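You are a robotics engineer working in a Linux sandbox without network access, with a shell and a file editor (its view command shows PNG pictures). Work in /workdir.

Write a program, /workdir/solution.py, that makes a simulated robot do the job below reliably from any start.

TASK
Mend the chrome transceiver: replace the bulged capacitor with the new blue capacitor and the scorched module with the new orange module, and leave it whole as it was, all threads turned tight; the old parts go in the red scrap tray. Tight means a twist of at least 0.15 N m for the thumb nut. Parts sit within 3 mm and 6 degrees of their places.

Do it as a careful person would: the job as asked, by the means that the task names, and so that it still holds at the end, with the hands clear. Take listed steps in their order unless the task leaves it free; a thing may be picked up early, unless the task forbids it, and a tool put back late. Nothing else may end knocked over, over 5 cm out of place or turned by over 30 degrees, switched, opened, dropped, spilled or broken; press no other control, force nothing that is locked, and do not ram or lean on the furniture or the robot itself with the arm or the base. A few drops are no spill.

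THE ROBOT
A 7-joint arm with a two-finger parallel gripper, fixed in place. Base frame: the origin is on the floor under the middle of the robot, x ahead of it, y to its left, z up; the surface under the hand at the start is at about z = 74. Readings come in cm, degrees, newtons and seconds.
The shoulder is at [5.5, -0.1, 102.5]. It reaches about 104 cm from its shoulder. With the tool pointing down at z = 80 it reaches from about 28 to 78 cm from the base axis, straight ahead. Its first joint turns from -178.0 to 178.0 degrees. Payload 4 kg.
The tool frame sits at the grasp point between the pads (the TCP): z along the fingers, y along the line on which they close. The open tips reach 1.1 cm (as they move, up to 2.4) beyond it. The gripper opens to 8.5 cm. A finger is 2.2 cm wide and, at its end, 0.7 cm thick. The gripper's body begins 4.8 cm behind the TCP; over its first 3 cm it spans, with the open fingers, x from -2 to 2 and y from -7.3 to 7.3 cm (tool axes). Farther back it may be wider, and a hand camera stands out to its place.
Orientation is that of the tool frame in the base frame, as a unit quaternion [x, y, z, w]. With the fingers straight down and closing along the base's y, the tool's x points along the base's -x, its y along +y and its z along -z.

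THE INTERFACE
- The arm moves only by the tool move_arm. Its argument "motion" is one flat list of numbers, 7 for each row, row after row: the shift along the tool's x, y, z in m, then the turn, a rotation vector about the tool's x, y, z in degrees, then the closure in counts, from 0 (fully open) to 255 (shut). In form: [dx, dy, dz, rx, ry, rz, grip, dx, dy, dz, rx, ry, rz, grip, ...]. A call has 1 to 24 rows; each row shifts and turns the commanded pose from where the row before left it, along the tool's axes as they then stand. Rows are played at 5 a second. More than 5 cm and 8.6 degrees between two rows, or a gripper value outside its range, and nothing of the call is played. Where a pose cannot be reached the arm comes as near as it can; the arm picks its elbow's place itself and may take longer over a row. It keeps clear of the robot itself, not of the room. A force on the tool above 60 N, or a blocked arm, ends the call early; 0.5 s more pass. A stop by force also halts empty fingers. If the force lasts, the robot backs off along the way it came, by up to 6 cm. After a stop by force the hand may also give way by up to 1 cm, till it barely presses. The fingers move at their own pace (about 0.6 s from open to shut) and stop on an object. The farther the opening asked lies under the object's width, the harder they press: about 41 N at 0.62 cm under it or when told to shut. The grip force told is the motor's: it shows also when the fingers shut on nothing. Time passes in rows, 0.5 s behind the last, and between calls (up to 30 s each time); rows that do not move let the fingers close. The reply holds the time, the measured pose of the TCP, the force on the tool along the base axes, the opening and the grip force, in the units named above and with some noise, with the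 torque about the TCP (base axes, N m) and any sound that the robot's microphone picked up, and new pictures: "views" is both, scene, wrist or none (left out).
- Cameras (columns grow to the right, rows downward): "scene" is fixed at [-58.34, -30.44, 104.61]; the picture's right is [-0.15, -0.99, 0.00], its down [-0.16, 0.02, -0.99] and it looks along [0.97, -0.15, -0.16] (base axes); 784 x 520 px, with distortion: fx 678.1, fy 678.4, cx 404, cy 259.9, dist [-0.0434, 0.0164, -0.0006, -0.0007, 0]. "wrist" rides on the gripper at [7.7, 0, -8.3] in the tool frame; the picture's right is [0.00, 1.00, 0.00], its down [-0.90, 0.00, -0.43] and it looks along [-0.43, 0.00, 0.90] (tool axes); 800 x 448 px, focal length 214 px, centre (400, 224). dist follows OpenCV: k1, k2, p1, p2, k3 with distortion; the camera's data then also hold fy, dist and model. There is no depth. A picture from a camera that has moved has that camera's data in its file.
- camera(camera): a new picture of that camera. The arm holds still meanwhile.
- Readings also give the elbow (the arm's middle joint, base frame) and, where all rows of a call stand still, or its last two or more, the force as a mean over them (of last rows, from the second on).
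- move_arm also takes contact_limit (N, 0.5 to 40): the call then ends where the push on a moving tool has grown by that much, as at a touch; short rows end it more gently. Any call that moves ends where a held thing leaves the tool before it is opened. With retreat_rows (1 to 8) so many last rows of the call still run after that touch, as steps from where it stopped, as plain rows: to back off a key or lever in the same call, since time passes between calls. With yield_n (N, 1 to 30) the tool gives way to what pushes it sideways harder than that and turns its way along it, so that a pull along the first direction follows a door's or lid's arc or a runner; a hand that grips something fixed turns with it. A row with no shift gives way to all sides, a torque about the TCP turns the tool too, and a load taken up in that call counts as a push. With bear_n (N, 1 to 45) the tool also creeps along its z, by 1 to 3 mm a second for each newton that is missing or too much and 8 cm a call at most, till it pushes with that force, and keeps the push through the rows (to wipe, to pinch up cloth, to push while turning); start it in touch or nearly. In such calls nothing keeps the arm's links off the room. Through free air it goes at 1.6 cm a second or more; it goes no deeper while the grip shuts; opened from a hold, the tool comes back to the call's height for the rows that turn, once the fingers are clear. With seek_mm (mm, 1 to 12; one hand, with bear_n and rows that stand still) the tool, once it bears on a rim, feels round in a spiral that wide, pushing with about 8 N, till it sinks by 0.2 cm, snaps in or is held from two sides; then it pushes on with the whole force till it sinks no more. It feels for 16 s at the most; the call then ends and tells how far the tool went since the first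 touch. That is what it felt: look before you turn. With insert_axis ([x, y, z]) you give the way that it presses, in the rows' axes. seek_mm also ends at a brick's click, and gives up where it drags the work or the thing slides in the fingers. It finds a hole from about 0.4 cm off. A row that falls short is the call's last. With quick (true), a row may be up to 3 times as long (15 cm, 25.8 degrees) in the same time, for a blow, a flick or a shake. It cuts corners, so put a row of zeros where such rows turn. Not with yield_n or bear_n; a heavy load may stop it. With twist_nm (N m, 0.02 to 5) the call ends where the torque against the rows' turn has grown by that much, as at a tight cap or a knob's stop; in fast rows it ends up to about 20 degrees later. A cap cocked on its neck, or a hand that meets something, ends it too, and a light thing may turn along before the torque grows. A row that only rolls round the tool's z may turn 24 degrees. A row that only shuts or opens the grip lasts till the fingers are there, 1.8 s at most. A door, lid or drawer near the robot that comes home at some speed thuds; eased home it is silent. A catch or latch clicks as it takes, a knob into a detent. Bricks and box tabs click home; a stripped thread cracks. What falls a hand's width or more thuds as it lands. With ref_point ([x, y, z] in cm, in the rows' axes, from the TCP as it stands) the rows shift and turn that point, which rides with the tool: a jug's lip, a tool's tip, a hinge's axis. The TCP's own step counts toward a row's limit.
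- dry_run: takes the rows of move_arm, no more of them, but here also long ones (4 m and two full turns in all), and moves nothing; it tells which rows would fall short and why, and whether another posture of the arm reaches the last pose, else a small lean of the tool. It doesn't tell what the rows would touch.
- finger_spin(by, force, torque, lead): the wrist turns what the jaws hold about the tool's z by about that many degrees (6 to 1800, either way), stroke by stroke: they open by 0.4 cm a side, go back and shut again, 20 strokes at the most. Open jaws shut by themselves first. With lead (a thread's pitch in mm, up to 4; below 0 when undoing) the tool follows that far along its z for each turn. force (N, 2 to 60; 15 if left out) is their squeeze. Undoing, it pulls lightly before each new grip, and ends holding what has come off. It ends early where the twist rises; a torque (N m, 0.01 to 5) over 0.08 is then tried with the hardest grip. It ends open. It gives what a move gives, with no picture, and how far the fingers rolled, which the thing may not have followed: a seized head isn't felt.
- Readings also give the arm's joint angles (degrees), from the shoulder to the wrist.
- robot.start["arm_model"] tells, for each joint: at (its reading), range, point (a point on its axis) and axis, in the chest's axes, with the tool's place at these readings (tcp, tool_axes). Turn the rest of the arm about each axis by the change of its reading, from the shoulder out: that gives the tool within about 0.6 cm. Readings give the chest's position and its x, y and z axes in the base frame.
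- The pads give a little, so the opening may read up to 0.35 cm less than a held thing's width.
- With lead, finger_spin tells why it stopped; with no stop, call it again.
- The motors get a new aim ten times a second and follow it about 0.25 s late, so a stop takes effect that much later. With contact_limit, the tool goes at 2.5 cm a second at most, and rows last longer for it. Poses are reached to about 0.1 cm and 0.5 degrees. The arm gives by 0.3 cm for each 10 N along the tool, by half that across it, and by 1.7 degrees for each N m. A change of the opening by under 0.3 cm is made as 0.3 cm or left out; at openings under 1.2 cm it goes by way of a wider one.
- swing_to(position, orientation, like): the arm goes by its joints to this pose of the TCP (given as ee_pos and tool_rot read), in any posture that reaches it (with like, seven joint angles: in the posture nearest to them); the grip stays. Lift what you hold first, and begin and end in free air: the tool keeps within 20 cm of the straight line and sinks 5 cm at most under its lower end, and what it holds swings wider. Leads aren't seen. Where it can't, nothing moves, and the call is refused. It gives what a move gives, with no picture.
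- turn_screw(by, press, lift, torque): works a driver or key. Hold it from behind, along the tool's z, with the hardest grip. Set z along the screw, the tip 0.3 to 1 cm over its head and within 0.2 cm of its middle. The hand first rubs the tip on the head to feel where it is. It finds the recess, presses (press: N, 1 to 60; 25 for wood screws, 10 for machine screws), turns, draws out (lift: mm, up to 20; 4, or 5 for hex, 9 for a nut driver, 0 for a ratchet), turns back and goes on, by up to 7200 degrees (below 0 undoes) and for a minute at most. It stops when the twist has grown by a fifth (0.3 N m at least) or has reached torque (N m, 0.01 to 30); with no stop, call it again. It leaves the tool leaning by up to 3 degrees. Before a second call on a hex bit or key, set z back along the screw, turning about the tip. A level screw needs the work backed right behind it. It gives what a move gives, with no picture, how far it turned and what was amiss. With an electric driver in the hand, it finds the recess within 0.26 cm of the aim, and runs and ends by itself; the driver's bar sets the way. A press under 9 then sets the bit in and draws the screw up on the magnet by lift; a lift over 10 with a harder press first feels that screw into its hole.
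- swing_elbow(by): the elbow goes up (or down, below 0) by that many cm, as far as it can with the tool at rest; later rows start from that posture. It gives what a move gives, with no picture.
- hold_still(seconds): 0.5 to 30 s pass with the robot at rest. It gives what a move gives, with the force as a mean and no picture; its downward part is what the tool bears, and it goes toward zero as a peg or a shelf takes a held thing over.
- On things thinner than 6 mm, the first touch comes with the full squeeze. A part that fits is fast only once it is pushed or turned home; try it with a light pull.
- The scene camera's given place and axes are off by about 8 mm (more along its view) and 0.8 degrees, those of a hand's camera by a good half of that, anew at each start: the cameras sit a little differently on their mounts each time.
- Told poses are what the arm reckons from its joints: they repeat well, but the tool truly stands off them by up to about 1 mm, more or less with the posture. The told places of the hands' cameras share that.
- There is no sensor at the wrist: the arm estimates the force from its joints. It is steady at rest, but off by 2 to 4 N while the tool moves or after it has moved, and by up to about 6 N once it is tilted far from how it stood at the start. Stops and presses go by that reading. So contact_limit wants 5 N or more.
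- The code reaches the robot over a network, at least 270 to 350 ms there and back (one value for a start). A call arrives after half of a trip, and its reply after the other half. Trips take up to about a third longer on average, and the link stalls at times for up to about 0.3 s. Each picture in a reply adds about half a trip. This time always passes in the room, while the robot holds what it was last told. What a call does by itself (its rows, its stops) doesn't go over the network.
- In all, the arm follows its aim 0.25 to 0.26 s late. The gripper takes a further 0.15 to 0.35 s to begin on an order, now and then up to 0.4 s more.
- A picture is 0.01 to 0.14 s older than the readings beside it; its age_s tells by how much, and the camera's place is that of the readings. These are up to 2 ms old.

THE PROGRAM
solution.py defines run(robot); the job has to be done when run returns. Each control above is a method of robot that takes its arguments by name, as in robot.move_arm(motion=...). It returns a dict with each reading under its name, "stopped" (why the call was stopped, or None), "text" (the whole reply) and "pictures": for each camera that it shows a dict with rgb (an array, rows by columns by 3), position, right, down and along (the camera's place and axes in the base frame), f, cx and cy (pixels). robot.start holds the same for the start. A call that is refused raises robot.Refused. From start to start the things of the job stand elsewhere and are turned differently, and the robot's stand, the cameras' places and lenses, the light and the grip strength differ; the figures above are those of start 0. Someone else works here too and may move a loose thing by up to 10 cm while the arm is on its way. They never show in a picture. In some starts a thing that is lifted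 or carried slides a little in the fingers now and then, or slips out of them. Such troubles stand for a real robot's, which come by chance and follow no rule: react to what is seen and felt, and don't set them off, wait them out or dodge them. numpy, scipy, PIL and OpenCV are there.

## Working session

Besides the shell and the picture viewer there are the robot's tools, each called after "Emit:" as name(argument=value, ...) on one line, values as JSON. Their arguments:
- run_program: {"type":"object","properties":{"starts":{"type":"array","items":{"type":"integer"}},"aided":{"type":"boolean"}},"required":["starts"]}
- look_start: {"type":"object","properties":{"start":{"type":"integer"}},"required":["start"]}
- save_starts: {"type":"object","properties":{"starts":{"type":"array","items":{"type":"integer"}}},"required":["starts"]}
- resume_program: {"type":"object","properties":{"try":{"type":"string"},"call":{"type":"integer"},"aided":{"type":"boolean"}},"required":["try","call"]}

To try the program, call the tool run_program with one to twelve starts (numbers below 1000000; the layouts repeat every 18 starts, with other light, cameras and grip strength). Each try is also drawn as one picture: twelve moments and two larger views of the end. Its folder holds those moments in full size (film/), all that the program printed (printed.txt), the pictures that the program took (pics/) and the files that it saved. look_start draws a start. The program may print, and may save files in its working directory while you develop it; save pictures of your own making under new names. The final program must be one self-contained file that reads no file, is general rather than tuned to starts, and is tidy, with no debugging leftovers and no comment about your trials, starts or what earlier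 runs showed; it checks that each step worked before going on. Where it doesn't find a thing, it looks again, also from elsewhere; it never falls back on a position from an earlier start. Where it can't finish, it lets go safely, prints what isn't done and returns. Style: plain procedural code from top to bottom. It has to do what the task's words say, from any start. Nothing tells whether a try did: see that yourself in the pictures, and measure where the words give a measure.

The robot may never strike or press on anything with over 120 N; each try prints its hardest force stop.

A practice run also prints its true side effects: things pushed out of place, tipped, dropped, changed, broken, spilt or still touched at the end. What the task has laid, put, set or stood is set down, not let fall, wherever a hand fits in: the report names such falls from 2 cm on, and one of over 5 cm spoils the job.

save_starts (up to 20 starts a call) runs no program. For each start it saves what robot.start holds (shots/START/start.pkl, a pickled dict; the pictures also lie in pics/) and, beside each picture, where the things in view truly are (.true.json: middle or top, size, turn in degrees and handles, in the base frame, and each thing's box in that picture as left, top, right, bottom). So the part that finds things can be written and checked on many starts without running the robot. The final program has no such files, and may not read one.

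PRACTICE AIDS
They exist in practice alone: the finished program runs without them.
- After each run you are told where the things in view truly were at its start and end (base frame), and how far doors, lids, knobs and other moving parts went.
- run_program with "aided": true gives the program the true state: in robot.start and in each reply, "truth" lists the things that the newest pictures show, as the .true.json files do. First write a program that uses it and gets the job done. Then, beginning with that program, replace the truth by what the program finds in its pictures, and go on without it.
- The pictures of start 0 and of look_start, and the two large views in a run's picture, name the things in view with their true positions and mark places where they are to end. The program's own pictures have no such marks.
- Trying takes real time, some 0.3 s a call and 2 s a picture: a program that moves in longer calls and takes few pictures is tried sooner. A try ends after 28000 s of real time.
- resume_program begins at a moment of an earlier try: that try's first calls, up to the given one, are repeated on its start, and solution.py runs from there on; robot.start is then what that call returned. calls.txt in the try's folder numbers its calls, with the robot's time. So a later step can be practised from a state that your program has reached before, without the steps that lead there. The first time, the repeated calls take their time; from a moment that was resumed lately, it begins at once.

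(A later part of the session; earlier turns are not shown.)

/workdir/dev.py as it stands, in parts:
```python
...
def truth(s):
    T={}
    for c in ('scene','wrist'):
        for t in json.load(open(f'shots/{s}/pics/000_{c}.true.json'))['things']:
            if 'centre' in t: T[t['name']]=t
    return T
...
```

```bash
mkdir -p /workdir/src && cd /workdir/src && cat > a_head.py <<'E'
"""Mend the chrome transceiver: open it, change the capacitor and the module, and close it again.

Lengths are in cm and angles in degrees. Poses are 4 x 4 matrices in the work frame, which is laid
on the transceiver once it is found: x to the right, y away from the robot, z up from the floor.
A thing's own frame sits in the middle of its foot, and the fingers close along its y.
"""
from types import SimpleNamespace

import cv2
import numpy as np
from numpy.linalg import inv, norm
from scipy.spatial.transform import Rotation

BENCH = 74.0
CRUISE = 89.0
UPPER_ARM, FOREARM, WRIST_TO_TCP = 42.1, 31.4, 30.95
FULL_OPENING = 8.51

CHASSIS = (21.5, 16.4, 6.2)
KNOBS = 1.3
TRAY = (12.0, 8.5, 2.2)
TRAY_FLOOR = 0.4

# size: length, width, height; pinch: width between the pads; hold: height of the TCP over the foot;
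# seat: x, y, height of the foot and turn in the chassis; lead_in: how far over the seat a miss ends.
PARTS = {
    "right nut": SimpleNamespace(size=(2.7, 2.7, 2.5), pinch=2.7, hold=3.2, seat=(8.8, 0, 6.2, 90), lead_in=1.2),
    "left nut": SimpleNamespace(size=(2.7, 2.7, 2.5), pinch=2.7, hold=3.2, seat=(-8.8, 0, 6.2, 90), lead_in=1.2),
    "cover": SimpleNamespace(size=(21.5, 16.4, 1.4), pinch=1.4, hold=5.1, seat=(0, 0, 4.8, 180), lead_in=1.4),
    "speaker": SimpleNamespace(size=(10.2, 4.4, 1.7), pinch=4.4, hold=2.6, seat=(-4.1, 1.23, 3.8, 90), lead_in=1.2),
    "can": SimpleNamespace(size=(4.9, 4.1, 3.1), pinch=4.1, hold=3.8, seat=(4.0, 1.23, 1.0, 180), lead_in=2.4),
    "old capacitor": SimpleNamespace(size=(1.8, 1.8, 2.7), pinch=1.8, hold=3.8, seat=(-4.1, 1.23, 1.0, 180), lead_in=0.6),
    "new capacitor": SimpleNamespace(size=(1.8, 1.8, 2.4), pinch=1.8, hold=3.7, seat=(-4.1, 1.23, 1.0, 180), lead_in=0.6),
    "old module": SimpleNamespace(size=(3.0, 2.0, 2.4), pinch=2.0, hold=3.5, seat=(4.0, 1.23, 1.0, 180), lead_in=0.8),
    "new module": SimpleNamespace(size=(3.0, 2.0, 2.4), pinch=2.0, hold=3.5, seat=(4.0, 1.23, 1.0, 180), lead_in=0.8),
}
NUTS = ("right nut", "left nut")
HANDLE = (7.5, 1.4, 4.4)

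S = SimpleNamespace()


class Mishap(Exception):
    """A step went wrong in a way that a fresh attempt may mend."""


class Stuck(Exception):
    """The job cannot be carried on."""


# ---------------------------------------------------------------- geometry

def pose(x=0.0, y=0.0, z=0.0, yaw=0.0, tilt=0.0):
    result = np.eye(4)
    result[:3, :3] = Rotation.from_euler("ZY", [yaw, tilt], degrees=True).as_matrix()
    result[:3, 3] = x, y, z
    return result


def hand_pose(x, y, z, yaw, tilt=0.0):
    """The tool pointing down, its camera on the side that yaw names; tilt swings the fingers that way."""
    return pose(x, y, z, yaw) @ np.diag([1.0, -1.0, -1.0, 1.0]) @ pose(tilt=tilt)


def raised(frame, by):
    return pose(z=by) @ frame


def at_height(frame, z):
    return raised(frame, z - frame[2, 3])


def yaw_of(frame):
    return np.degrees(np.arctan2(-frame[0, 1], frame[1, 1]))


def lean_of(frame):
    return np.degrees(np.arccos(np.clip(abs(frame[2, 2]), 0, 1)))


def turn_between(first, second):
    return Rotation.from_matrix(first[:3, :3].T @ second[:3, :3]).as_rotvec(degrees=True)


def gap_between(first, second):
    return norm(first[:2, 3] - second[:2, 3])


def carried(frame, points):
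    return points @ frame[:3, :3].T + frame[:3, 3]


def wrapped(angle):
    return (angle + 180) % 360 - 180


def is_round(name):
    return PARTS[name].size[0] == PARTS[name].size[1]


def seat_of(name):
    return S.chassis @ pose(*PARTS[name].seat)


E
cat > b_arm.py <<'E'
# ---------------------------------------------------------------- the arm

def posture(goal):
    """Joint angles that reach goal with the elbow up, or None where that comes close to a limit."""
    goal = S.world @ goal
    wrist = goal[:3, 3] - WRIST_TO_TCP * goal[:3, 2] - S.shoulder
    span = norm(wrist)
    if not 29 < span < 71.3:
        return None
    heading = np.degrees(np.arctan2(wrist[1], wrist[0]))
    elbow = np.arccos((span ** 2 - UPPER_ARM ** 2 - FOREARM ** 2) / (2 * UPPER_ARM * FOREARM))
    lift = np.arccos(wrist[2] / span) - np.arctan2(FOREARM * np.sin(elbow), UPPER_ARM + FOREARM * np.cos(elbow))
    lift, elbow = np.degrees([lift, elbow])
    rest = inv(pose(yaw=heading, tilt=lift + elbow)) @ goal @ pose(yaw=180)
    roll, bend, spin = Rotation.from_matrix(rest[:3, :3]).as_euler("ZYZ", degrees=True)
    if abs(roll) > 110 or not 12 < bend < 110 or abs(spin) > 150:
        return None
    return [heading, lift, 0.0, elbow, -roll, bend, -spin]


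def tool():
    """The measured pose of the TCP."""
    result = pose(*S.reply["ee_pos"])
    result[:3, :3] = Rotation.from_quat(S.reply["tool_rot"]).as_matrix()
    return inv(S.world) @ result


def note(reply):
    """Keep a reply, and notice a part that has left the fingers."""
    S.reply = reply
    if S.held and reply["width"] < S.held_width - 0.6:
        name, S.held = S.held, None
        S.place[name] = at_height(tool() @ S.grasp, BENCH)
        S.aim = tool()
        raise Mishap(f"the {name} slipped out of the fingers")
    return reply


def play(rows, **options):
    return note(S.robot.move_arm(motion=[float(value) for row in rows for value in [*row, S.grip]], **options))


def move(goal, step=4.5, **options):
    """Go to goal in a straight line. Tells whether the tool got there without a stop."""
    start = S.aim
    turn, shift = turn_between(start, goal), goal[:3, 3] - start[:3, 3]
    count = int(max(1, np.ceil(norm(shift) / step), np.ceil(norm(turn) / 8)))
    rows = []
    for index in range(count):
        axes = start[:3, :3] @ Rotation.from_rotvec(turn * index / count, degrees=True).as_matrix()
        rows.append([*(axes.T @ shift / count / 100), *(turn / count)])
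    for first in range(0, count, 24):
        reply = play(rows[first:first + 24], **options)
        if "out of reach" in reply["text"]:
            S.aim = tool()
            raise Mishap("a place was out of reach")
        if reply["stopped"]:
            done = (tool()[:3, 3] - start[:3, 3]) @ shift / max(shift @ shift, 1e-9)
            S.aim = pose(*(shift * (done - 1))) @ goal
            if not options:
                S.aim = tool()
                raise Mishap("the arm met something on its way")
            return False
    S.aim = goal
    return True


def rest(**options):
    return play([[0] * 6] * 2, **options)


def settle():
    """Take out what is left between the aim and the measured place of the tool."""
    goal = S.aim
    for _ in range(3):
        rest()
        if gap_between(tool(), goal) < 0.04:
            return
        S.aim = pose(*(tool()[:3, 3] - goal[:3, 3])) @ goal
        move(goal)


def rise(height=CRUISE):
    if S.aim[2, 3] < height - 0.01:
        move(at_height(S.aim, height))


def travel(goal):
    """Go up, and across to goal, which has to be in free air."""
    joints = posture(goal)
    if joints is None:
        raise Mishap("a place was out of reach")
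    rise(min(CRUISE, goal[2, 3]))
    target = S.world @ goal
    note(S.robot.swing_to(position=target[:3, 3].tolist(), like=[float(angle) for angle in joints],
                          orientation=Rotation.from_matrix(target[:3, :3]).as_quat().tolist()))
    S.aim = goal
    if S.reply["stopped"] or norm(tool()[:3, 3] - goal[:3, 3]) > 1:
        S.aim = tool()
        raise Mishap("the arm met something on its way")


def lower(goal, expected, step=0.2):
    """Go down to goal or to a touch; a touch more than expected over goal is felt twice. Gives the height left."""
    before = None
    for _ in range(5):
        if move(goal, step=step, contact_limit=6):
            return 0.0
        left = tool()[2, 3] - goal[2, 3]
        if left <= expected or (before is not None and abs(left - before) < 0.15):
            break
        before = left
        move(raised(S.aim, 0.5))
    return left


def open_to(width):
    S.held = None
    S.grip = int(round(np.clip(254 * (1 - width / FULL_OPENING), 0, 255)))
    play([[0] * 6])


def shut():
    S.grip = 255
    return play([[0] * 6])["width"]


E
cat > d_plan.py <<'E'
# ---------------------------------------------------------------- room for the hand and the parts

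def hand_points(opening):
    """Points on the outside of the hand, in the tool frame."""
    half = opening / 2
    tip = np.interp(opening, [3, 4, 6, FULL_OPENING], [2.4, 2.26, 1.9, 1.1])
    slabs = [(-1.1, 1.1, (half, half + 0.7), tip), (-1.9, 1.9, (half + 1, half + 2, half + 3), -2.2),
             (-1.9, 1.9, (half + 4,), -4.5), (-2, 2, (6.9,), -7), (-2, 2, (0, 2, 4.3), -4.8)]
    slabs += [(-1.1, 1.1, (half, half + 1.35), z) for z in (tip - 0.5, 0.5, -0.6, -1.7)]
    slabs += [(-5.4, 0, (0, 1.6), z) for z in (-8.3, -12)] + [(6, 9.6, (0, 1.4), z) for z in (-8, -11.6)]
    slabs += [(-3.7, 3.7, (0, 3), z) for z in (-10, -14, -19, -24)] + [(0, 8, (0, 4.5), -13.7)]
    return np.array([(x, side * y, z) for back, front, ys, z in slabs
                     for x in np.linspace(back, front, 3) for y in ys for side in (-1, 1)])


def boxes_of(name, frame):
    """A loose thing as upright boxes: (pose, length, width, height)."""
    if name == "tray":
        length, width, height = TRAY
        return ([(frame @ pose(side * (length - 0.6) / 2), 0.6, width, height) for side in (-1, 1)]
                + [(frame @ pose(0, side * (width - 0.6) / 2), length, 0.6, height) for side in (-1, 1)])
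    length, width, height = PARTS[name].size
    if lean_of(frame) > 45:
        middle = carried(frame, np.array([0, 0, height / 2]))
        return [(pose(middle[0], middle[1], middle[2] - length / 2, yaw_of(frame)), height, width, length)]
    return [(frame, length, width, height)] + ([(frame, *HANDLE)] if name == "cover" else [])


def obstacles(leave_out=None):
    length, width, height = CHASSIS
    boxes = [(S.chassis, length, width, height), (S.chassis @ pose(0, -KNOBS), length - 3, width, height - 1.5),
             (S.chassis, length - 1, 3.0, 9.2 if "cover" in S.seated else 7.4), *S.fixtures]
    for name, frame in S.place.items():
        if name != leave_out:
            boxes += boxes_of(name, frame)
    return boxes


def clearance(points, boxes):
    """The least distance from the points to the boxes, each taken as standing on the bench."""
    least = np.inf
    for frame, length, width, height in boxes:
        local = carried(inv(frame), points)
        out = np.column_stack([abs(local[:, 0]) - length / 2, abs(local[:, 1]) - width / 2, local[:, 2] - height])
        least = min(least, (norm(np.maximum(out, 0), axis=1) + np.minimum(out.max(axis=1), 0)).min())
    return least


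def hand_room(goal, opening, boxes):
    """How much room the hand has at goal; below zero it would touch something or can't get there."""
    if posture(goal) is None or posture(at_height(goal, CRUISE)) is None:
        return -9.0
    points = carried(goal, hand_points(opening))
    behind = S.back - points[:, 1].max()
    return min(clearance(points, boxes), behind, 5 * (points[:, 2].min() - BENCH))


def grasps_of(name, frame):
    """Ways to take a part: (tool pose, width between the pads, cost). Cost 0 is fit for putting it in."""
    part = PARTS[name]
    if lean_of(frame) > 45:
        foot, head = frame[:3, 3], np.degrees(np.arctan2(frame[1, 2], frame[0, 2]))
        ways = [(0, -tilt, 0.3 + abs(tilt - 38) / 100) for tilt in (28, 35, 42)] + [(180, 45, 0.45)]
        ways += [(turn, tilt, 0.9 + abs(tilt) / 200) for turn in (0, 180) for tilt in (0, -20, 20)]
        for turn, tilt, cost in ways:
            along = 0.35 + 2.2 * np.cos(np.radians(tilt)) if cost < 0.9 else part.size[2] / 2 + 1.1
            for under in (0.65, 0.4):
                corner = pose(*foot, head) @ hand_pose(along, 0, -under, turn, tilt)
                side = -np.sign(tilt) if tilt else 1.0
                if cost >= 0.9:
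                    corner = pose(*foot, head) @ hand_pose(part.size[2] / 2, 0, -under, turn, tilt) @ pose(side * 1.1)
                yield corner @ pose(-side * 1.1, 0, -2.4), part.pinch, cost + (0.65 - under) / 2
        return
    turns = range(0, 360, 15 if is_round(name) else 90 if name.endswith(("module", "can")) else 180)
    for turn in turns:
        crosswise = not is_round(name) and turn % 180 == 90
        for tilt in (0, -15, 15, -30, 30):
            goal = frame @ hand_pose(0, 0, part.hold - 1.4, turn, tilt) @ pose(z=-1.4)
            yield goal, part.size[0] if crosswise else part.pinch, (0.5 if crosswise or tilt else 0) + abs(tilt) / 200


def best_grasp(name):
    boxes, best = obstacles(name), None
    for goal, width, cost in grasps_of(name, S.place[name]):
        for play_room in (1.2, 0.6):
            room = hand_room(goal, width + play_room, boxes)
            if room > -0.1:
                merit = min(room, 0.8) + 0.1 * play_room - cost - abs(posture(goal)[6]) / 2000
                if best is None or merit > best[0]:
                    best = merit, goal, width, width + play_room, cost == 0
    if best is None:
        raise Mishap(f"the hand has no room to take the {name}")
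    return best[1:]


def room_map(leave_out):
    """For each cell of the bench map, how far it is from the nearest thing that is not bare bench."""
    free = S.bare.astype(np.uint8)
    things = obstacles(leave_out) + S.kept_free
    if "tray" in S.place:
        things.append((S.place["tray"], *TRAY))
    for frame, length, width, _ in things:
        corners = carried(frame, rectangle(length, width, 0))
        cv2.fillConvexPoly(free, np.round((corners[:, :2] - MAP_CORNER) / MAP_CELL).astype(np.int32), 0)
    return cv2.distanceTransform(np.pad(free, 1), cv2.DIST_L2, 5)[1:-1, 1:-1] * MAP_CELL


def free_spot(name, grasp, opening, lying=False):
    """Where to set a part down that sits in the hand as grasp tells, with room to take it again."""
    length, width, height = PARTS[name].size
    rooms, boxes = room_map(name), obstacles(name)
    rows, columns = np.nonzero(rooms[::2, ::2] > width / 2 + 0.5)
    spots = MAP_CORNER + 2 * MAP_CELL * np.column_stack([columns, rows])
    edge = np.array([(x * length / 2, y * width / 2, 0) for x in np.linspace(-1, 1, 7) for y in np.linspace(-1, 1, 7)])
    options = []
    for yaw in range(0, 360, 30 if is_round(name) else 90):
        cells = np.round((spots[:, None] + carried(pose(yaw=yaw), edge)[:, :2] - MAP_CORNER) / MAP_CELL).astype(int)
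        cells = np.clip(cells, 0, np.array(rooms.shape[::-1]) - 1)
        room = rooms[cells[..., 1], cells[..., 0]].min(axis=1)
        turn = norm(turn_between(S.aim, pose(yaw=yaw, tilt=90 * lying) @ inv(grasp)))
        merit = np.minimum(room, 4.5) - 0.04 * norm(spots - S.chassis[:2, 3], axis=1) - turn / 150
        options += [(merit[index], *spots[index], yaw) for index in np.nonzero(room > 1.0)[0]]
    for _, x, y, yaw in sorted(options, reverse=True):
        frame = pose(x, y, BENCH + lying * length / 2, yaw, 90 * lying)
        if hand_room(frame @ inv(grasp), opening, boxes) < 1.0:
            continue
        if any(cost <= 0.45 * lying and hand_room(goal, pinch + 1.2, boxes) > 1.0
               for goal, pinch, cost in grasps_of(name, frame)):
            return frame
    raise Stuck(f"there is no free place for the {name}")


E
cat > e_job.py <<'E'
# ---------------------------------------------------------------- taking and putting parts

def approach(goal, opening, drop=3.5):
    """Bring the open fingers down round a part."""
    open_to(opening)
    travel(at_height(goal, CRUISE))
    move(raised(goal, drop))
    settle()
    if lower(goal, 0.0, step=0.4) > 0.25:
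        raise Mishap("the fingers came down on something")


def grip(name, frame, width):
    """Shut the fingers on the part that stands at frame."""
    found = shut()
    if abs(found - width) > 0.35:
        open_to(max(found, width) + 0.8)
        raise Mishap(f"the fingers did not get the {name}")
    S.held, S.held_width, S.grasp = name, found, inv(tool()) @ frame
    S.place.pop(name, None)
    S.seated.discard(name)


def let_go(play_room=1.0):
    open_to(S.held_width + play_room)
    rise()


def seat_grasp(name):
    return seat_of(name) @ hand_pose(0, 0, PARTS[name].hold, 0)


def take_out(name):
    """Lift a part from its seat in the transceiver."""
    find_chassis()
    part = PARTS[name]
    approach(seat_grasp(name), part.pinch + 1.0)
    grip(name, seat_of(name), part.pinch)
    move(raised(S.aim, part.lead_in + 0.6), step=0.3)
    rise()


def take_up(name):
    """Pick a part from the bench. Tells whether it now sits in the hand as it must for putting it in."""
    locate(name)
    goal, width, opening, straight = best_grasp(name)
    frame = S.place[name]
    approach(goal, opening)
    grip(name, frame, width)
    rise()
    return straight


def set_down(name, frame, slack=1.2):
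    """Stand the held part at frame, feeling for what is under it."""
    travel(at_height(frame @ inv(S.grasp), CRUISE))
    see_in_hand(name)
    goal = frame @ inv(S.grasp)
    move(raised(goal, slack + 0.3))
    if lower(raised(goal, -0.8), 0.8 + slack) > 0.8 + slack:
        rise()
        raise Mishap(f"something is in the way of the {name}")
    S.place[name] = frame
    let_go()


def park(name):
    """Set the held part down on a free piece of the bench, upright if the grip allows it."""
    lying = lean_of(S.grasp) > 68
    set_down(name, free_spot(name, S.grasp, S.held_width + 1.0, lying))


def scrap(name):
    """Lay the held part into the tray, beside what is there."""
    locate("tray")
    boxes, best = obstacles(), None
    for x in np.arange(-3.5, 3.6, 1.0):
        for y in (-1.5, 0, 1.5):
            for yaw in range(0, 360, 30):
                for tilt in (0, 12, -12, 24, -24):
                    frame = S.place["tray"] @ pose(x, y, TRAY_FLOOR + abs(tilt) / 45, yaw, tilt)
                    goal = frame @ inv(S.grasp)
                    body = carried(frame, rectangle(*PARTS[name].size[:2], 0.3))
                    room = min(hand_room(goal, S.held_width + 0.8, boxes), clearance(body, boxes))
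                    merit = min(room, 1.2) - abs(tilt) / 40 + 0.05 * abs(x) - norm(turn_between(S.aim, goal)) / 600
                    if room > 0.2 and (best is None or merit > best[0]):
                        best = merit, frame
    if best is None:
        raise Mishap("the tray is out of reach")
    set_down(name, best[1])
    S.scrapped.add(name)


def over_seat(name):
    """The tool pose that puts the held part into its seat, the way round that suits the arm."""
    turns = [yaw_of(seat_of(name)) - yaw_of(seat_grasp(name) @ S.grasp)] if is_round(name) else [0, 180]
    for turn in turns:
        goal = seat_of(name) @ pose(yaw=-turn if is_round(name) else turn) @ inv(S.grasp)
        if posture(goal) is not None:
            return goal
    raise Mishap(f"the seat of the {name} is out of reach")


def insert(name, depth):
    """Lower the held part into its seat till it is less than depth over it."""
    part = PARTS[name]
    travel(at_height(over_seat(name), CRUISE))
    see_in_hand(name)
    goal = over_seat(name)
    for shift in ((0, 0), (0.15, 0), (-0.15, 0), (0, 0.15), (0, -0.15)):
        aim = goal @ pose(*shift)
        move(raised(aim, part.lead_in + 0.6))
        settle()
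        left = lower(raised(aim, -0.6), 0.6 + depth) - 0.6
        if left < depth:
            return
        move(raised(S.aim, 0.6))
    rise()
    raise Mishap(f"the {name} does not go in")


def put_back(name):
    insert(name, 0.3)
    S.seated.add(name)
    let_go()


def plug_in(name):
    """Push a new part into its socket till it snaps home."""
    insert(name, 0.9)
    goal = S.aim
    for options in ({}, {"seek_mm": 4}):
        reply = play([[0] * 6] * 10, bear_n=22, **options)
        S.aim = tool()
        if "snap" in reply["text"]:
            S.seated.add(name)
            let_go(0.8)
            return
    rise()
    raise Mishap(f"the {name} does not snap in")


def spin(name, **options):
    reply = S.robot.finger_spin(force=20, **options)
    S.reply = reply
    S.aim = tool()
    S.grip = int(round(254 * (1 - reply["width"] / FULL_OPENING)))
    return reply["text"]


def unscrew(name):
    part = PARTS[name]
    for round_ in range(6):
        find_chassis()
        approach(raised(seat_grasp(name), min(0.2 * round_, 0.4)), part.pinch + 1.3)
        text = spin(name, by=-900, torque=1.0, lead=-1.0)
        if "come off" in text:
            frame = at_height(seat_of(name), S.aim[2, 3] - part.hold)
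            grip(name, frame, part.pinch)
            rise()
            return
        rise()
    raise Stuck(f"the {name} does not come off")


def start_nut(name):
    insert(name, 0.85)
    S.seated.add(name)
    let_go(1.3)


def tighten(name):
    part = PARTS[name]
    for round_ in range(8):
        find_chassis()
        approach(raised(seat_grasp(name), max(0.4 - 0.2 * round_, 0)), part.pinch + 1.3)
        text = spin(name, by=900, torque=0.25, lead=1.0)
        rise()
        if "rose to the torque" in text:
            return
    raise Stuck(f"the {name} does not get tight")


# ---------------------------------------------------------------- the job

def persist(step, *arguments):
    """Do a step, and begin it afresh after a mishap."""
    for _ in range(6):
        try:
            return step(*arguments)
        except Mishap as mishap:
            print(f"{mishap}: trying again")
            rise()
    raise Stuck(f"could not {step.__name__.replace('_', ' ')} {' '.join(arguments)}")


def fetch(name):
    """Get a part from the bench into the hand, by way of a free place where it is hard to take."""
    if S.held == name:
        park(name)
    for _ in range(4):
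        if name in S.place and not name.startswith("old"):
            find_chassis()
        if take_up(name):
            return
        park(name)
    raise Mishap(f"the {name} cannot be taken straight")


def stand_up(name):
    for _ in range(4):
        if S.held != name:
            locate(name)
            if lean_of(S.place[name]) < 45:
                return
            take_up(name)
        park(name)
    raise Mishap(f"the {name} does not stand")


def lay_aside(name):
    if name in S.seated:
        unscrew(name) if name in NUTS else take_out(name)
    if S.held == name:
        park(name)
    locate(name)


def discard(name):
    if name in S.seated:
        take_out(name)
    elif S.held != name:
        take_up(name)
    scrap(name)


def install(name):
    fetch(name)
    if name in NUTS:
        start_nut(name)
    elif name.startswith("new"):
        plug_in(name)
    else:
        put_back(name)


def mend():
    persist(find_transceiver)
    persist(survey)
    persist(stand_up, "new capacitor")
    cover_grasp = inv(seat_grasp("cover")) @ seat_of("cover")
    S.kept_free = [(free_spot("cover", cover_grasp, 2.4), *PARTS["cover"].size)]
    for name in NUTS:
        persist(lay_aside, name)
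    S.kept_free = []
    for name in ("cover", "speaker", "can"):
        persist(lay_aside, name)
    for kind in ("capacitor", "module"):
        persist(discard, "old " + kind)
        persist(install, "new " + kind)
    for name in ("can", "speaker", "cover"):
        persist(install, name)
    for name in NUTS:
        persist(install, name)
        persist(tighten, name)
    find_chassis()


def run(robot):
    S.robot, S.reply = robot, robot.start
    S.world, S.chassis = np.eye(4), None
    S.shoulder = np.array(robot.start["chest position"]) + robot.start["arm_model"]["point"][1]
    S.aim, S.grip, S.held = tool(), 0, None
    S.place, S.fixtures, S.kept_free, S.scrapped = {}, [], [], set()
    S.seated = {name for name in PARTS if not name.startswith("new")}
    try:
        mend()
    except (Stuck, Mishap) as trouble:
        print("Not finished:", trouble)
    rise(CRUISE + 5)
E
cat > c_stub.py <<'E'
# ---- aided stand-ins
import pickle, time
MAP_CORNER, MAP_CELL = np.array([-50.0, -26.0]), 0.5
TN={'right nut':'thumb nut','left nut':'thumb nut','cover':'chrome cover','speaker':'loudspeaker','can':'screening can','old capacitor':'bulged capacitor','new capacitor':'blue capacitor','old module':'scorched module','new module':'orange module','tray':'red scrap tray','chassis':'transceiver chassis'}
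def rectangle(length, width, z):
    return np.array([(x * length / 2, y * width / 2, z) for x, y in ((-1, -1), (1, -1), (1, 1), (-1, 1))])
def truth_of(name, near=None):
    c=[]
    for t in S.reply.get('truth',[]):
        if t['name']==TN[name] and 'centre' in t:
            tilt=t['tilt']
            if name=='new capacitor' and tilt>60: F=pose(*t['centre'],t['yaw']+180,90)@pose(z=-1.2)
            else: F=pose(*t['centre'],t['yaw']+(90 if name=='speaker' else 0))@pose(z=-t['size'][2]/2)
            if name=='chassis': F=F@pose(0,0.71)
            F=inv(S.world)@F
            if near is not None and name not in('chassis','new capacitor') and abs(wrapped(yaw_of(F)-yaw_of(near)))>90: F=F@pose(yaw=180)
            c.append((0 if near is None else norm(F[:3,3]-near[:3,3]),F,t))
    if not c: return None,None
    return min(c,key=lambda a:a[0])[1:]
def snap(tag,name=None,belief=None):
    rest(views='wrist')
    S.shots.append(dict(tag=tag,name=name,belief=belief,tool=tool(),world=S.world,truth=S.reply.get('truth'),width=S.reply['width'],time=S.reply['time_s'],call=S.robot.n,chassis=S.chassis,place=dict(S.place),seated=set(S.seated),pic={k:v for k,v in S.reply['pictures']['wrist'].items() if k!='rgb'}))
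    pickle.dump(S.shots,open('shots.pkl','wb'))
def look(x,y,tag,name=None,belief=None,z=CRUISE,yaw=90):
    for back in (0,3,6,9,12):
        goal=hand_pose(x,y-back,z,yaw)@pose(-7.7)
        if posture(goal) is not None: break
    travel(goal); snap(tag,name,belief)
def find_transceiver():
    S.shots=[]
    t=[t for t in S.reply['truth'] if t['name']=='chrome cover'][0]
    S.world=pose(*t['centre'][:2],0,t['yaw']); S.aim=tool(); S.chassis=pose(z=BENCH); S.back=13.0
    travel(hand_pose(0,-12,100,90)); snap('high')
    for x,y,z,yaw in ((0,-7,92,90),(5,-1,92,180),(-5,-1,92,0)):
        travel(hand_pose(x,y,z,yaw)); snap('calib')
def survey():
    X,Y=np.meshgrid(np.arange(180)*MAP_CELL+MAP_CORNER[0],np.arange(84)*MAP_CELL+MAP_CORNER[1])
    S.bare=(Y>-20.7)&(Y<11)&(X<12)
    S.fixtures=[(pose(20.2,-9.5,BENCH),10.5,5,1.2),(pose(21,14.5,BENCH),10.5,5,1.2)]
    for x in (-24,20):
        look(x,-6,'survey',z=97)
        for n in ('tray','new capacitor','new module'):
            F,t=truth_of(n)
            if F is not None: S.place[n]=F
    if S.place['new capacitor'][2,3]>75.2: S.fixtures[0]=(pose(20.2,-9.5,BENCH),10.5,5,0.6)
def find_chassis():
    look(*S.chassis[:2,3],'chassis',z=92)
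    F,t=truth_of('chassis')
    if F is None: F,t=truth_of('cover',S.chassis); F=at_height(F,BENCH)
    S.chassis=at_height(F,BENCH); log('   chassis',show(F))
def locate(name):
    for k in range(3):
        old=S.place[name]
        mid=carried(old,np.array([0,0,1.2]))
        look(*mid[:2],'locate',name,old,z=CRUISE+(4 if name in('cover','tray') else 0)+6*(k>0))
        F,t=truth_of(name,old)
        if F is None: log('   not seen',name); continue
        log('   locate',name,show(F),'tilt',t['tilt'],'moved %.1f'%gap_between(F,old))
        S.place[name]=F
        if gap_between(F,old)<1.5: break
    else: raise Stuck('cannot find '+name)
    if name=='new capacitor' and lean_of(F)>45:
        for s in (-1,1): look(*carried(F,np.array([0,0,1.2+9*s]))[:2],'end',name,F,z=CRUISE)
def see_in_hand(name):
    bel=tool()@S.grasp
    snap('hand',name,S.grasp)
    F,t=truth_of(name,bel)
    if F is None: log('   in hand not seen'); return
    mid=carried(F,np.array([0,0,PARTS[name].size[2]/2])); bm=carried(tool()@S.grasp,np.array([0,0,PARTS[name].size[2]/2]))
    d=tool()[:3,:3].T@(mid-bm)
    log('   in hand',name,'shift',np.round(d,2),'tilt',t['tilt'],'dyaw %.1f'%(0 if is_round(name) else wrapped(yaw_of(F)-yaw_of(bel))),'w',S.reply['width'])
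    if norm(d)>0.15: S.grasp=pose(*d)@S.grasp
def show(F): return '%.2f %.2f %.2f yaw %.1f'%(*F[:3,3],yaw_of(F))
LOG=open('log.txt','w',buffering=1)
def log(*a): print(*a,file=LOG)
E
cat > z_tail.py <<'E'

# ---- dev logging
import traceback
class Spy:
    def __init__(s,r): s.r=r; s.n=0; s.start=r.start; s.Refused=r.Refused
    def __getattr__(s,k):
        f=getattr(s.r,k)
        def g(**kw):
            r=f(**kw); s.n+=1
            ex=[l[:160] for l in r['text'].split('\n') if not l.startswith(('chest','elbow','joint','tool_rot','time','ee_pos','contact_f','wrist_t','width','grasp','mean','stopped in row','stops so','truth','picture'))]
            if 'ee_pos' in r:
                T=pose(*r['ee_pos']); T[:3,:3]=Rotation.from_quat(r['tool_rot']).as_matrix(); T=inv(S.world)@T
                o={a:b for a,b in kw.items() if a not in('motion','position','orientation','like')}
                log('%4d %6.1f %-5s %6.2f %6.2f %6.2f y%4.0f l%3.0f w%.2f F%s'%(s.n,r['time_s'],k[:5],*T[:3,3],np.degrees(np.arctan2(T[1,0],T[0,0])),lean_of(T),r['width'],np.round(S.world[:3,:3].T@r['contact_force']).astype(int)),'q3=%d'%r['joint angles'][2],o or '','STOP' if r['stopped'] else '',*ex)
            return r
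        return g
def _wrap(n):
    f=globals()[n]
    def g(*a,**k):
        log('>>',n,*[x for x in a if isinstance(x,str)]); t=time.process_time()
        try: return f(*a,**k)
        except (Mishap,Stuck) as e: log('!!',n,e); raise
        finally:
            if time.process_time()-t>3 and n in('free_spot','best_grasp'): log('   cpu',n,round(time.process_time()-t,1))
    g.__name__=n; globals()[n]=g
for _n in 'take_out take_up park scrap insert plug_in unscrew tighten stand_up free_spot'.split(): _wrap(_n)
_run=run
def run(robot):
    t=time.time()
    try: _run(Spy(robot))
    except Exception: log(traceback.format_exc()); print(traceback.format_exc()[-600:])
    print('sim',S.reply['time_s'],'real',round(time.time()-t),'cpu',round(time.process_time()))
E
cat a_head.py b_arm.py c_stub.py d_plan.py e_job.py z_tail.py > ../solution.py; cd ..; grep -h "loudspeaker" runs/00[45]_start0/printed.txt | head -3; grep -h "cover" runs/004_start0/printed.txt | head -3;  grep -h "screening\|bulged\|scorched" runs/00[56]_start0/printed.txt | head
```

```text
[{'name': 'loudspeaker', 'centre': [39.6, -41.0, 78.6], 'size': [4.4, 10.2, 1.7], 'yaw': -135.0, 'tilt': 0, 'foot_top_z': [77.8, 79.5]}, {'name': 'chrome cover', 'centre': [60.5, -29.7, 76.2], 'size': [21.5, 16.4, 4.4], 'yaw': -135.0, 'tilt': 0, 'foot_top_z': [74.0, 78.4]}, {'name': 'blue capacitor', 'centre': [13.0, -44.6, 74.9], 'size': [1.8, 1.8, 2.4], 'yaw': 133.0, 'tilt': 90, 'foot_top_z': [74.0, 75.8]}, {'name': 'orange module', 'centre': [26.3, -52.7, 75.2], 'size': [3.0, 2.0, 2.4], 'yaw': 77.0, 'tilt': 0, 'foot_top_z': [74.0, 76.4]}, {'name': 'screening can', 'centre': [33.9, -46.7, 76.5], 'size': [4.9, 4.1, 3.1], 'yaw': -135.0, 'tilt': 0, 'foot_top_z': [75.0, 78.1]}, {'name': 'thumb nut', 'centre': [44.5, -28.8, 75.2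], 'size': [2.7, 2.7, 2.5], 'yaw': -135.0, 'tilt': 0, 'foot_top_z': [74.0, 76.5]}, {'name': 'thumb nut', 'centre': [40.9, -25.3, 75.2], 'size': [2.7, 2.7, 2.5], 'yaw': -135.0, 'tilt': 0, 'foot_top_z': [74.0, 76.5]}, {'name': 'bulged capacitor', 'centre': [39.6, -41.0, 76.3], 'size': [1.8, 1.8, 2.6], 'yaw': -135.0, 'tilt': 0, 'foot_top_z': [75.0, 77.7]}, {'name': 'red scrap tray', 'top': [18.7, -59.4, 74.4], 'size': [11.4, 7.9], 'yaw': 58.0}, {'name': 'transceiver chassis', 'centre': [35.4, -42.5, 77.7], 'size': [21.0, 17.7, 7.4], 'yaw': -135.0, 'tilt': 0, 'foot_top_z': [74.0, 81.4]}, {'name': 'transceiver leaflet', 'centre': [56.5, -59.1, 87.3], 'size': [42.0, 19.3, 26.5], 'yaw': -152.0, 'tilt': 0, 'foot_top_z': [74.0, 100.5]}, {'name': 'red scrap tray', 'centre': [18.7, -59.4, 75.1], 'size': [12.0, 8.5, 2.2], 'yaw': 58.0, 'tilt': 0, 'foot_top_z': [74.0, 76.2]}, {'name': 'short bubble sheet', 'centre': [6.9, -68.4, 74.2], 'corners': [[3.4, -55.0, 74.2], [-6.5, -64.9, 74.2], [10.4, -81.9, 74.2], [20.3, -72.0, 74.2]], 'top_z': 74.2, 'own_corners': [[3.4, -55.0, 74.2], [-6.5, -64.9, 74.2], [10.4, -81.9, 74.2], [20.3, -72.0, 74.2]], 'lies_open': 1.0}]
[{'name': 'loudspeaker', 'centre': [39.6, -41.0, 78.6], 'size': [4.4, 10.2, 1.7], 'yaw': -135.0, 'tilt': 0, 'foot_top_z': [77.8, 79.5]}, {'name': 'chrome cover', 'centre': [60.5, -29.7, 76.2], 'size': [21.5, 16.4, 4.4], 'yaw': -135.0, 'tilt': 0, 'foot_top_z': [74.0, 78.4]}, {'name': 'blue capacitor', 'centre': [13.0, -44.6, 74.9], 'size': [1.8, 1.8, 2.4], 'yaw': 133.0, 'tilt': 90, 'foot_top_z': [74.0, 75.8]}, {'name': 'orange module', 'centre': [26.3, -52.7, 75.2], 'size': [3.0, 2.0, 2.4], 'yaw': 77.0, 'tilt': 0, 'foot_top_z': [74.0, 76.4]}, {'name': 'screening can', 'centre': [33.9, -46.7, 76.5], 'size': [4.9, 4.1, 3.1], 'yaw':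 -135.0, 'tilt': 0, 'foot_top_z': [75.0, 78.1]}, {'name': 'thumb nut', 'centre': [44.5, -28.8, 75.2], 'size': [2.7, 2.7, 2.5], 'yaw': -135.0, 'tilt': 0, 'foot_top_z': [74.0, 76.5]}, {'name': 'thumb nut', 'centre': [40.9, -25.3, 75.2], 'size': [2.7, 2.7, 2.5], 'yaw': -135.0, 'tilt': 0, 'foot_top_z': [74.0, 76.5]}, {'name': 'bulged capacitor', 'centre': [39.6, -41.0, 76.3], 'size': [1.8, 1.8, 2.6], 'yaw': -135.0, 'tilt': 0, 'foot_top_z': [75.0, 77.7]}, {'name': 'red scrap tray', 'top': [18.7, -59.4, 74.4], 'size': [11.4, 7.9], 'yaw': 58.0}, {'name': 'transceiver chassis', 'centre': [35.4, -42.5, 77.7], 'size': [21.0, 17.7, 7.4], 'yaw': -135.0, 'tilt': 0, 'foot_top_z': [74.0, 81.4]}, {'name': 'transceiver leaflet', 'centre': [56.5, -59.1, 87.3], 'size': [42.0, 19.3, 26.5], 'yaw': -152.0, 'tilt': 0, 'foot_top_z': [74.0, 100.5]}, {'name': 'red scrap tray', 'centre': [18.7, -59.4, 75.1], 'size': [12.0, 8.5, 2.2], 'yaw': 58.0, 'tilt': 0, 'foot_top_z': [74.0, 76.2]}, {'name': 'short bubble sheet', 'centre': [6.9, -68.4, 74.2], 'corners': [[3.4, -55.0, 74.2], [-6.5, -64.9, 74.2], [10.4, -81.9, 74.2], [20.3, -72.0, 74.2]], 'top_z': 74.2, 'own_corners': [[3.4, -55.0, 74.2], [-6.5, -64.9, 74.2], [10.4, -81.9, 74.2], [20.3, -72.0, 74.2]], 'lies_open': 1.0}]
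   T loudspeaker -24.11 -8.03 74.8 [4.4, 10.2, 1.7] -135.0 0
[{'name': 'loudspeaker', 'centre': [39.6, -41.0, 78.6], 'size': [4.4, 10.2, 1.7], 'yaw': -135.0, 'tilt': 0, 'foot_top_z': [77.8, 79.5]}, {'name': 'chrome cover', 'centre': [60.5, -29.7, 76.2], 'size': [21.5, 16.4, 4.4], 'yaw': -135.0, 'tilt': 0, 'foot_top_z': [74.0, 78.4]}, {'name': 'blue capacitor', 'centre': [13.0, -44.6, 74.9], 'size': [1.8, 1.8, 2.4], 'yaw': 133.0, 'tilt': 90, 'foot_top_z': [74.0, 75.8]}, {'name': 'orange module', 'centre': [26.3, -52.7, 75.2], 'size': [3.0, 2.0, 2.4], 'yaw': 77.0, 'tilt': 0, 'foot_top_z': [74.0, 76.4]}, {'name': 'screening can', 'centre': [33.9, -46.7, 76.5], 'size': [4.9, 4.1, 3.1], 'yaw': -135.0, 'tilt': 0, 'foot_top_z': [75.0, 78.1]}, {'name': 'thumb nut', 'centre': [44.5, -28.8, 75.2], 'size': [2.7, 2.7, 2.5], 'yaw': -135.0, 'tilt': 0, 'foot_top_z': [74.0, 76.5]}, {'name': 'thumb nut', 'centre': [40.9, -25.3, 75.2], 'size': [2.7, 2.7, 2.5], 'yaw': -135.0, 'tilt': 0, 'foot_top_z': [74.0, 76.5]}, {'name': 'bulged capacitor', 'centre': [39.6, -41.0, 76.3], 'size': [1.8, 1.8, 2.6], 'yaw': -135.0, 'tilt': 0, 'foot_top_z': [75.0, 77.7]}, {'name': 'red scrap tray', 'top': [18.7, -59.4, 74.4], 'size': [11.4, 7.9], 'yaw': 58.0}, {'name': 'transceiver chassis', 'centre': [35.4, -42.5, 77.7], 'size': [21.0, 17.7, 7.4], 'yaw': -135.0, 'tilt': 0, 'foot_top_z': [74.0, 81.4]}, {'name': 'transceiver leaflet', 'centre': [56.5, -59.1, 87.3], 'size': [42.0, 19.3, 26.5], 'yaw': -152.0, 'tilt': 0, 'foot_top_z': [74.0, 100.5]}, {'name': 'red scrap tray', 'centre': [18.7, -59.4, 75.1], 'size': [12.0, 8.5, 2.2], 'yaw': 58.0, 'tilt': 0, 'foot_top_z': [74.0, 76.2]}, {'name': 'short bubble sheet', 'centre': [6.9, -68.4, 74.2], 'corners': [[3.4, -55.0, 74.2], [-6.5, -64.9, 74.2], [10.4, -81.9, 74.2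], [20.3, -72.0, 74.2]], 'top_z': 74.2, 'own_corners': [[3.4, -55.0, 74.2], [-6.5, -64.9, 74.2], [10.4, -81.9, 74.2], [20.3, -72.0, 74.2]], 'lies_open': 1.0}]
[{'name': 'loudspeaker', 'centre': [39.6, -41.0, 78.6], 'size': [4.4, 10.2, 1.7], 'yaw': -135.0, 'tilt': 0, 'foot_top_z': [77.8, 79.5]}, {'name': 'chrome cover', 'centre': [60.5, -29.7, 76.2], 'size': [21.5, 16.4, 4.4], 'yaw': -135.0, 'tilt': 0, 'foot_top_z': [74.0, 78.4]}, {'name': 'blue capacitor', 'centre': [13.0, -44.6, 74.9], 'size': [1.8, 1.8, 2.4], 'yaw': 133.0, 'tilt': 90, 'foot_top_z': [74.0, 75.8]}, {'name': 'orange module', 'centre': [26.3, -52.7, 75.2], 'size': [3.0, 2.0, 2.4], 'yaw': 77.0, 'tilt': 0, 'foot_top_z': [74.0, 76.4]}, {'name': 'screening can', 'centre': [33.9, -46.7, 76.5], 'size': [4.9, 4.1, 3.1], 'yaw': -135.0, 'tilt': 0, 'foot_top_z': [75.0, 78.1]}, {'name': 'thumb nut', 'centre': [44.5, -28.8, 75.2], 'size': [2.7, 2.7, 2.5], 'yaw': -135.0, 'tilt': 0, 'foot_top_z': [74.0, 76.5]}, {'name': 'thumb nut', 'centre': [40.9, -25.3, 75.2], 'size': [2.7, 2.7, 2.5], 'yaw': -135.0, 'tilt': 0, 'foot_top_z': [74.0, 76.5]}, {'name': 'bulged capacitor', 'centre': [39.6, -41.0, 76.3], 'size': [1.8, 1.8, 2.6], 'yaw': -135.0, 'tilt': 0, 'foot_top_z': [75.0, 77.7]}, {'name': 'red scrap tray', 'top': [18.7, -59.4, 74.4], 'size': [11.4, 7.9], 'yaw': 58.0}, {'name': 'transceiver chassis', 'centre': [35.4, -42.5, 77.7], 'size': [21.0, 17.7, 7.4], 'yaw': -135.0, 'tilt': 0, 'foot_top_z': [74.0, 81.4]}, {'name': 'transceiver leaflet', 'centre': [56.5, -59.1, 87.3], 'size': [42.0, 19.3, 26.5], 'yaw': -152.0, 'tilt': 0, 'foot_top_z': [74.0, 100.5]}, {'name': 'red scrap tray', 'centre': [18.7, -59.4, 75.1], 'size': [12.0, 8.5, 2.2], 'yaw': 58.0, 'tilt': 0, 'foot_top_z': [74.0, 76.2]}, {'name': 'short bubble sheet', 'centre':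 [6.9, -68.4, 74.2], 'corners': [[3.4, -55.0, 74.2], [-6.5, -64.9, 74.2], [10.4, -81.9, 74.2], [20.3, -72.0, 74.2]], 'top_z': 74.2, 'own_corners': [[3.4, -55.0, 74.2], [-6.5, -64.9, 74.2], [10.4, -81.9, 74.2], [20.3, -72.0, 74.2]], 'lies_open': 1.0}]
   T screening can -32.1 -7.96 75.5 [4.9, 4.1, 3.1] -135.0 0
   T bulged capacitor -4.1 1.23 76.3 [1.8, 1.8, 2.6] -135.0 0
   T scorched module 3.96 1.23 76.2 [3.0, 2.0, 2.4] -135.0 0
   T bulged capacitor 19.73 -0.82 75.3 148.0 90 [74.4, 76.2]
   T scorched module 25.53 0.03 75.6 -122.0 0 [74.4, 76.8]
```

```bash
cd /workdir/src && python - <<'E'
s=open('e_job.py').read()
s=s.replace('''    S.held, S.held_width, S.grasp = name''','''    if is_round(name) and lean_of(frame) < 45:
        frame = pose(*frame[:3, 3], yaw_of(tool()) + 180)
    S.held, S.held_width, S.grasp = name''')
s=s.replace('''    turns = [yaw_of(seat_of(name)) - yaw_of(seat_grasp(name) @ S.grasp)] if is_round(name) else [0, 180]
    for turn in turns:
        goal = seat_of(name) @ pose(yaw=-turn if is_round(name) else turn) @ inv(S.grasp)
''','''    for turn in (0, 180):
        goal = seat_of(name) @ pose(yaw=turn) @ inv(S.grasp)
''')
open('e_job.py','w').write(s)
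E
cat > ../plantest.py <<'E'
import sys,time,pickle,json,numpy as np
exec(''.join(open('/workdir/src/'+f).read() for f in ['a_head.py','b_arm.py','c_stub.py','d_plan.py','e_job.py']))
import dev
def hs(g): return '(%.1f %.1f %.1f y%.0f l%.0f)'%(*g[:3,3],wrapped(yaw_of(g)+180),lean_of(g))
for s in range(18):
    T=dev.truth(s); t=T['chrome cover']
    S.world=pose(*t['centre'][:2],0,t['yaw']); S.chassis=pose(z=BENCH); S.back=13.; S.shoulder=np.array([5.47,0,102.47]); S.reply={'truth':list(T.values())}
    S.place={}; S.kept_free=[]; S.seated=set(PARTS)
    X,Y=np.meshgrid(np.arange(180)*MAP_CELL+MAP_CORNER[0],np.arange(84)*MAP_CELL+MAP_CORNER[1]); S.bare=(Y>-20.7)&(Y<11)&(X<12)
    S.fixtures=[(pose(20.2,-9.5,BENCH),10.5,5,0.6 if s==6 else 1.2),(pose(21,14.5,BENCH),10.5,5,1.2)]
    for n in ('tray','new capacitor','new module'):
        F,_=truth_of(n)
        if F is not None: S.place[n]=F
    t0=time.time(); out=[str(s)]
    try:
        n='new capacitor'
        for k in range(3):
            g,w,o,st=best_grasp(n); S.grasp=inv(g)@S.place[n]; S.aim=g; ly=lean_of(S.grasp)>68
            f=free_spot(n,S.grasp,2.8,ly); S.place[n]=f; out+=['cap',hs(g),'->',hs(f@inv(S.grasp))]
            if not ly: break
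        def gr(n): return inv(seat_grasp(n))@seat_of(n)
        S.aim=seat_grasp('cover'); S.kept_free=[(free_spot('cover',gr('cover'),2.4),*PARTS['cover'].size)]
        for n in ('right nut','left nut','cover','speaker','can'):
            if n=='cover': S.kept_free=[]
            S.aim=seat_grasp(n); S.place[n]=free_spot(n,gr(n),PARTS[n].pinch+1); out+=[n[:3],'%.0f,%.0f,%.0f'%(*S.place[n][:2,3],yaw_of(S.place[n]))]
        if 'new module' in S.place:
            n='new module'; g,w,o,st=best_grasp(n); out+=['mod',hs(g),str(w),str(st)]
            if not st: S.aim=g; f=free_spot(n,inv(g)@S.place[n],w+1); out+=['->',show(f)]
    except Exception as e: out+=['EXC',repr(e)]
    print(*out,'%.1fs'%(time.time()-t0))
E
cd ..; python plantest.py
```

```text
0 cap (17.4 -13.6 76.8 y88 l35) -> (-18.7 1.0 76.6 y30 l55) rig -17,-5,90 lef -14,-14,90 cov -34,-2,180 spe -24,-16,180 can 0,-15,180 EXC Mishap('the hand has no room to take the new module') 0.7s
1 cap (-0.5 -15.5 76.8 y179 l35) -> (-24.3 -2.0 76.6 y-150 l55) rig -17,-4,90 lef -14,-14,90 cov -39,-4,-90 spe -20,4,180 can -23,-12,180 mod (29.1 -12.7 77.5 y78 l0) 2.0 True 1.4s
2 cap (20.4 -6.4 76.8 y-88 l35) -> (-18.9 -1.0 76.6 y0 l55) rig -17,-8,90 lef -12,-15,90 cov -34,-2,180 spe -22,-16,180 can 0,-15,180 mod (7.2 -14.3 77.5 y104 l0) 2.0 True 0.5s
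3 cap (-18.9 -0.6 76.8 y-150 l35) -> (-24.3 -7.0 76.6 y-150 l55) rig -17,-4,90 lef -14,-14,90 cov -39,-4,90 spe -21,4,180 can -22,-15,180 mod (18.6 -15.6 77.5 y24 l0) 2.0 True 1.4s
4 cap (16.5 -15.9 76.8 y-54 l35) -> (-6.9 -15.0 76.6 y0 l55) rig 2,-15,90 lef -12,-15,120 cov -30,-5,180 spe -43,-17,180 can -15,0,180 mod (29.3 -6.7 77.5 y131 l0) 2.0 True 0.6s
5 cap (23.6 -15.3 76.7 y71 l0) -> (-20.4 -11.0 76.7 y60 l0) cap (-19.8 -9.9 76.9 y60 l28) -> (-18.7 -1.0 76.4 y30 l62) rig -17,-7,90 lef -13,-15,90 cov -34,-3,180 spe -22,-17,180 can 7,-15,180 mod (0.3 -15.3 77.5 y9 l0) 2.0 True 2.1s
6 cap (21.9 -8.3 77.6 y78 l28) -> (-18.9 -1.1 76.4 y30 l62) rig -17,-7,90 lef -13,-15,90 cov -34,-2,180 spe -23,-16,180 can 0,-15,180 mod (13.4 -11.9 77.5 y69 l0) 2.0 True 0.6s
7 cap (29.5 -8.3 76.9 y68 l28) -> (-18.7 1.0 76.4 y30 l62) rig -17,-5,90 lef -14,-14,90 cov -34,-2,180 spe -24,-16,180 can 0,-15,180 mod (19.4 -15.7 77.5 y54 l0) 2.0 True 0.5s
8 cap (27.2 -7.9 76.9 y-135 l28) -> (-10.0 -15.0 76.4 y0 l62) rig 0,-15,90 lef 7,-15,90 cov -27,-2,180 spe -44,-10,90 can -15,-15,180 mod (23.0 -15.6 77.5 y51 l0) 2.0 True 1.0s
9 cap (24.4 -2.4 76.9 y146 l28) -> (-18.7 -1.0 76.4 y30 l62) rig -17,-7,90 lef -13,-15,90 cov -34,-2,180 spe -23,-16,180 can -5,-15,180 mod (2.6 -15.3 77.5 y96 l0) 2.0 True 0.9s
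10 cap (26.9 -15.2 76.8 y103 l35) -> (-18.0 3.3 76.6 y60 l55) rig -14,-14,90 lef 0,-15,90 cov -31,-8,180 spe -47,-8,90 can -7,-15,180 mod (16.7 -4.1 77.5 y45 l0) 2.0 True 0.6s
11 cap (26.9 -5.7 76.8 y150 l42) -> (-17.9 -1.6 76.8 y60 l48) rig -17,-7,90 lef -13,-15,90 cov -34,-8,180 spe 0,-17,180 can -19,-14,180 mod (8.9 -15.0 77.5 y66 l0) 2.0 True 0.8s
12 cap (-17.9 1.1 76.8 y-160 l35) -> (7.9 -15.0 76.6 y-180 l55) rig -12,-15,90 lef -1,-15,90 cov -28,-2,180 spe -45,-4,90 can -44,-15,180 mod (15.5 -15.1 77.5 y78 l0) 2.0 True 0.5s
13 cap (29.8 -8.8 76.8 y-37 l35) -> (-18.9 0.0 76.6 y0 l55) rig -17,-7,90 lef -13,-15,90 cov -34,-2,180 spe -23,-16,180 can 0,-15,180 mod (25.8 -15.3 77.5 y13 l0) 2.0 True 0.6s
14 cap (27.8 -17.4 76.8 y-59 l35) -> (-6.9 -15.0 76.6 y0 l55) rig 2,-15,90 lef -12,-15,120 cov -30,-5,180 spe -43,-17,180 can -15,0,180 mod (20.7 -15.2 77.5 y83 l0) 2.0 True 0.6s
15 cap (28.6 -15.8 76.7 y58 l0) -> (-7.6 -16.0 76.7 y60 l0) cap (-8.3 -17.3 76.8 y-120 l35) -> (-8.9 -15.0 76.6 y0 l55) rig 7,-15,90 lef -14,-15,90 cov -31,-4,180 spe -47,-13,90 can -20,-17,180 mod (0.4 -13.9 77.5 y16 l0) 2.0 True 1.1s
16 cap (28.5 -4.6 76.8 y-89 l42) -> (-18.9 -0.0 76.8 y0 l48) rig -17,-7,90 lef -13,-15,90 cov -34,-2,180 spe -23,-16,180 can 0,-15,180 mod (7.7 -13.6 77.5 y157 l0) 2.0 True 0.8s
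17 cap (23.0 -15.3 76.7 y29 l0) -> (-1.0 -15.6 76.7 y30 l0) cap (-2.1 -16.2 76.9 y-150 l28) -> (-26.3 -3.0 76.4 y-150 l62) rig -17,-4,90 lef -14,-14,90 cov -40,-3,-90 spe -21,4,180 can -23,-12,180 mod (12.4 -17.5 77.5 y68 l0) 2.0 True 1.2s
```

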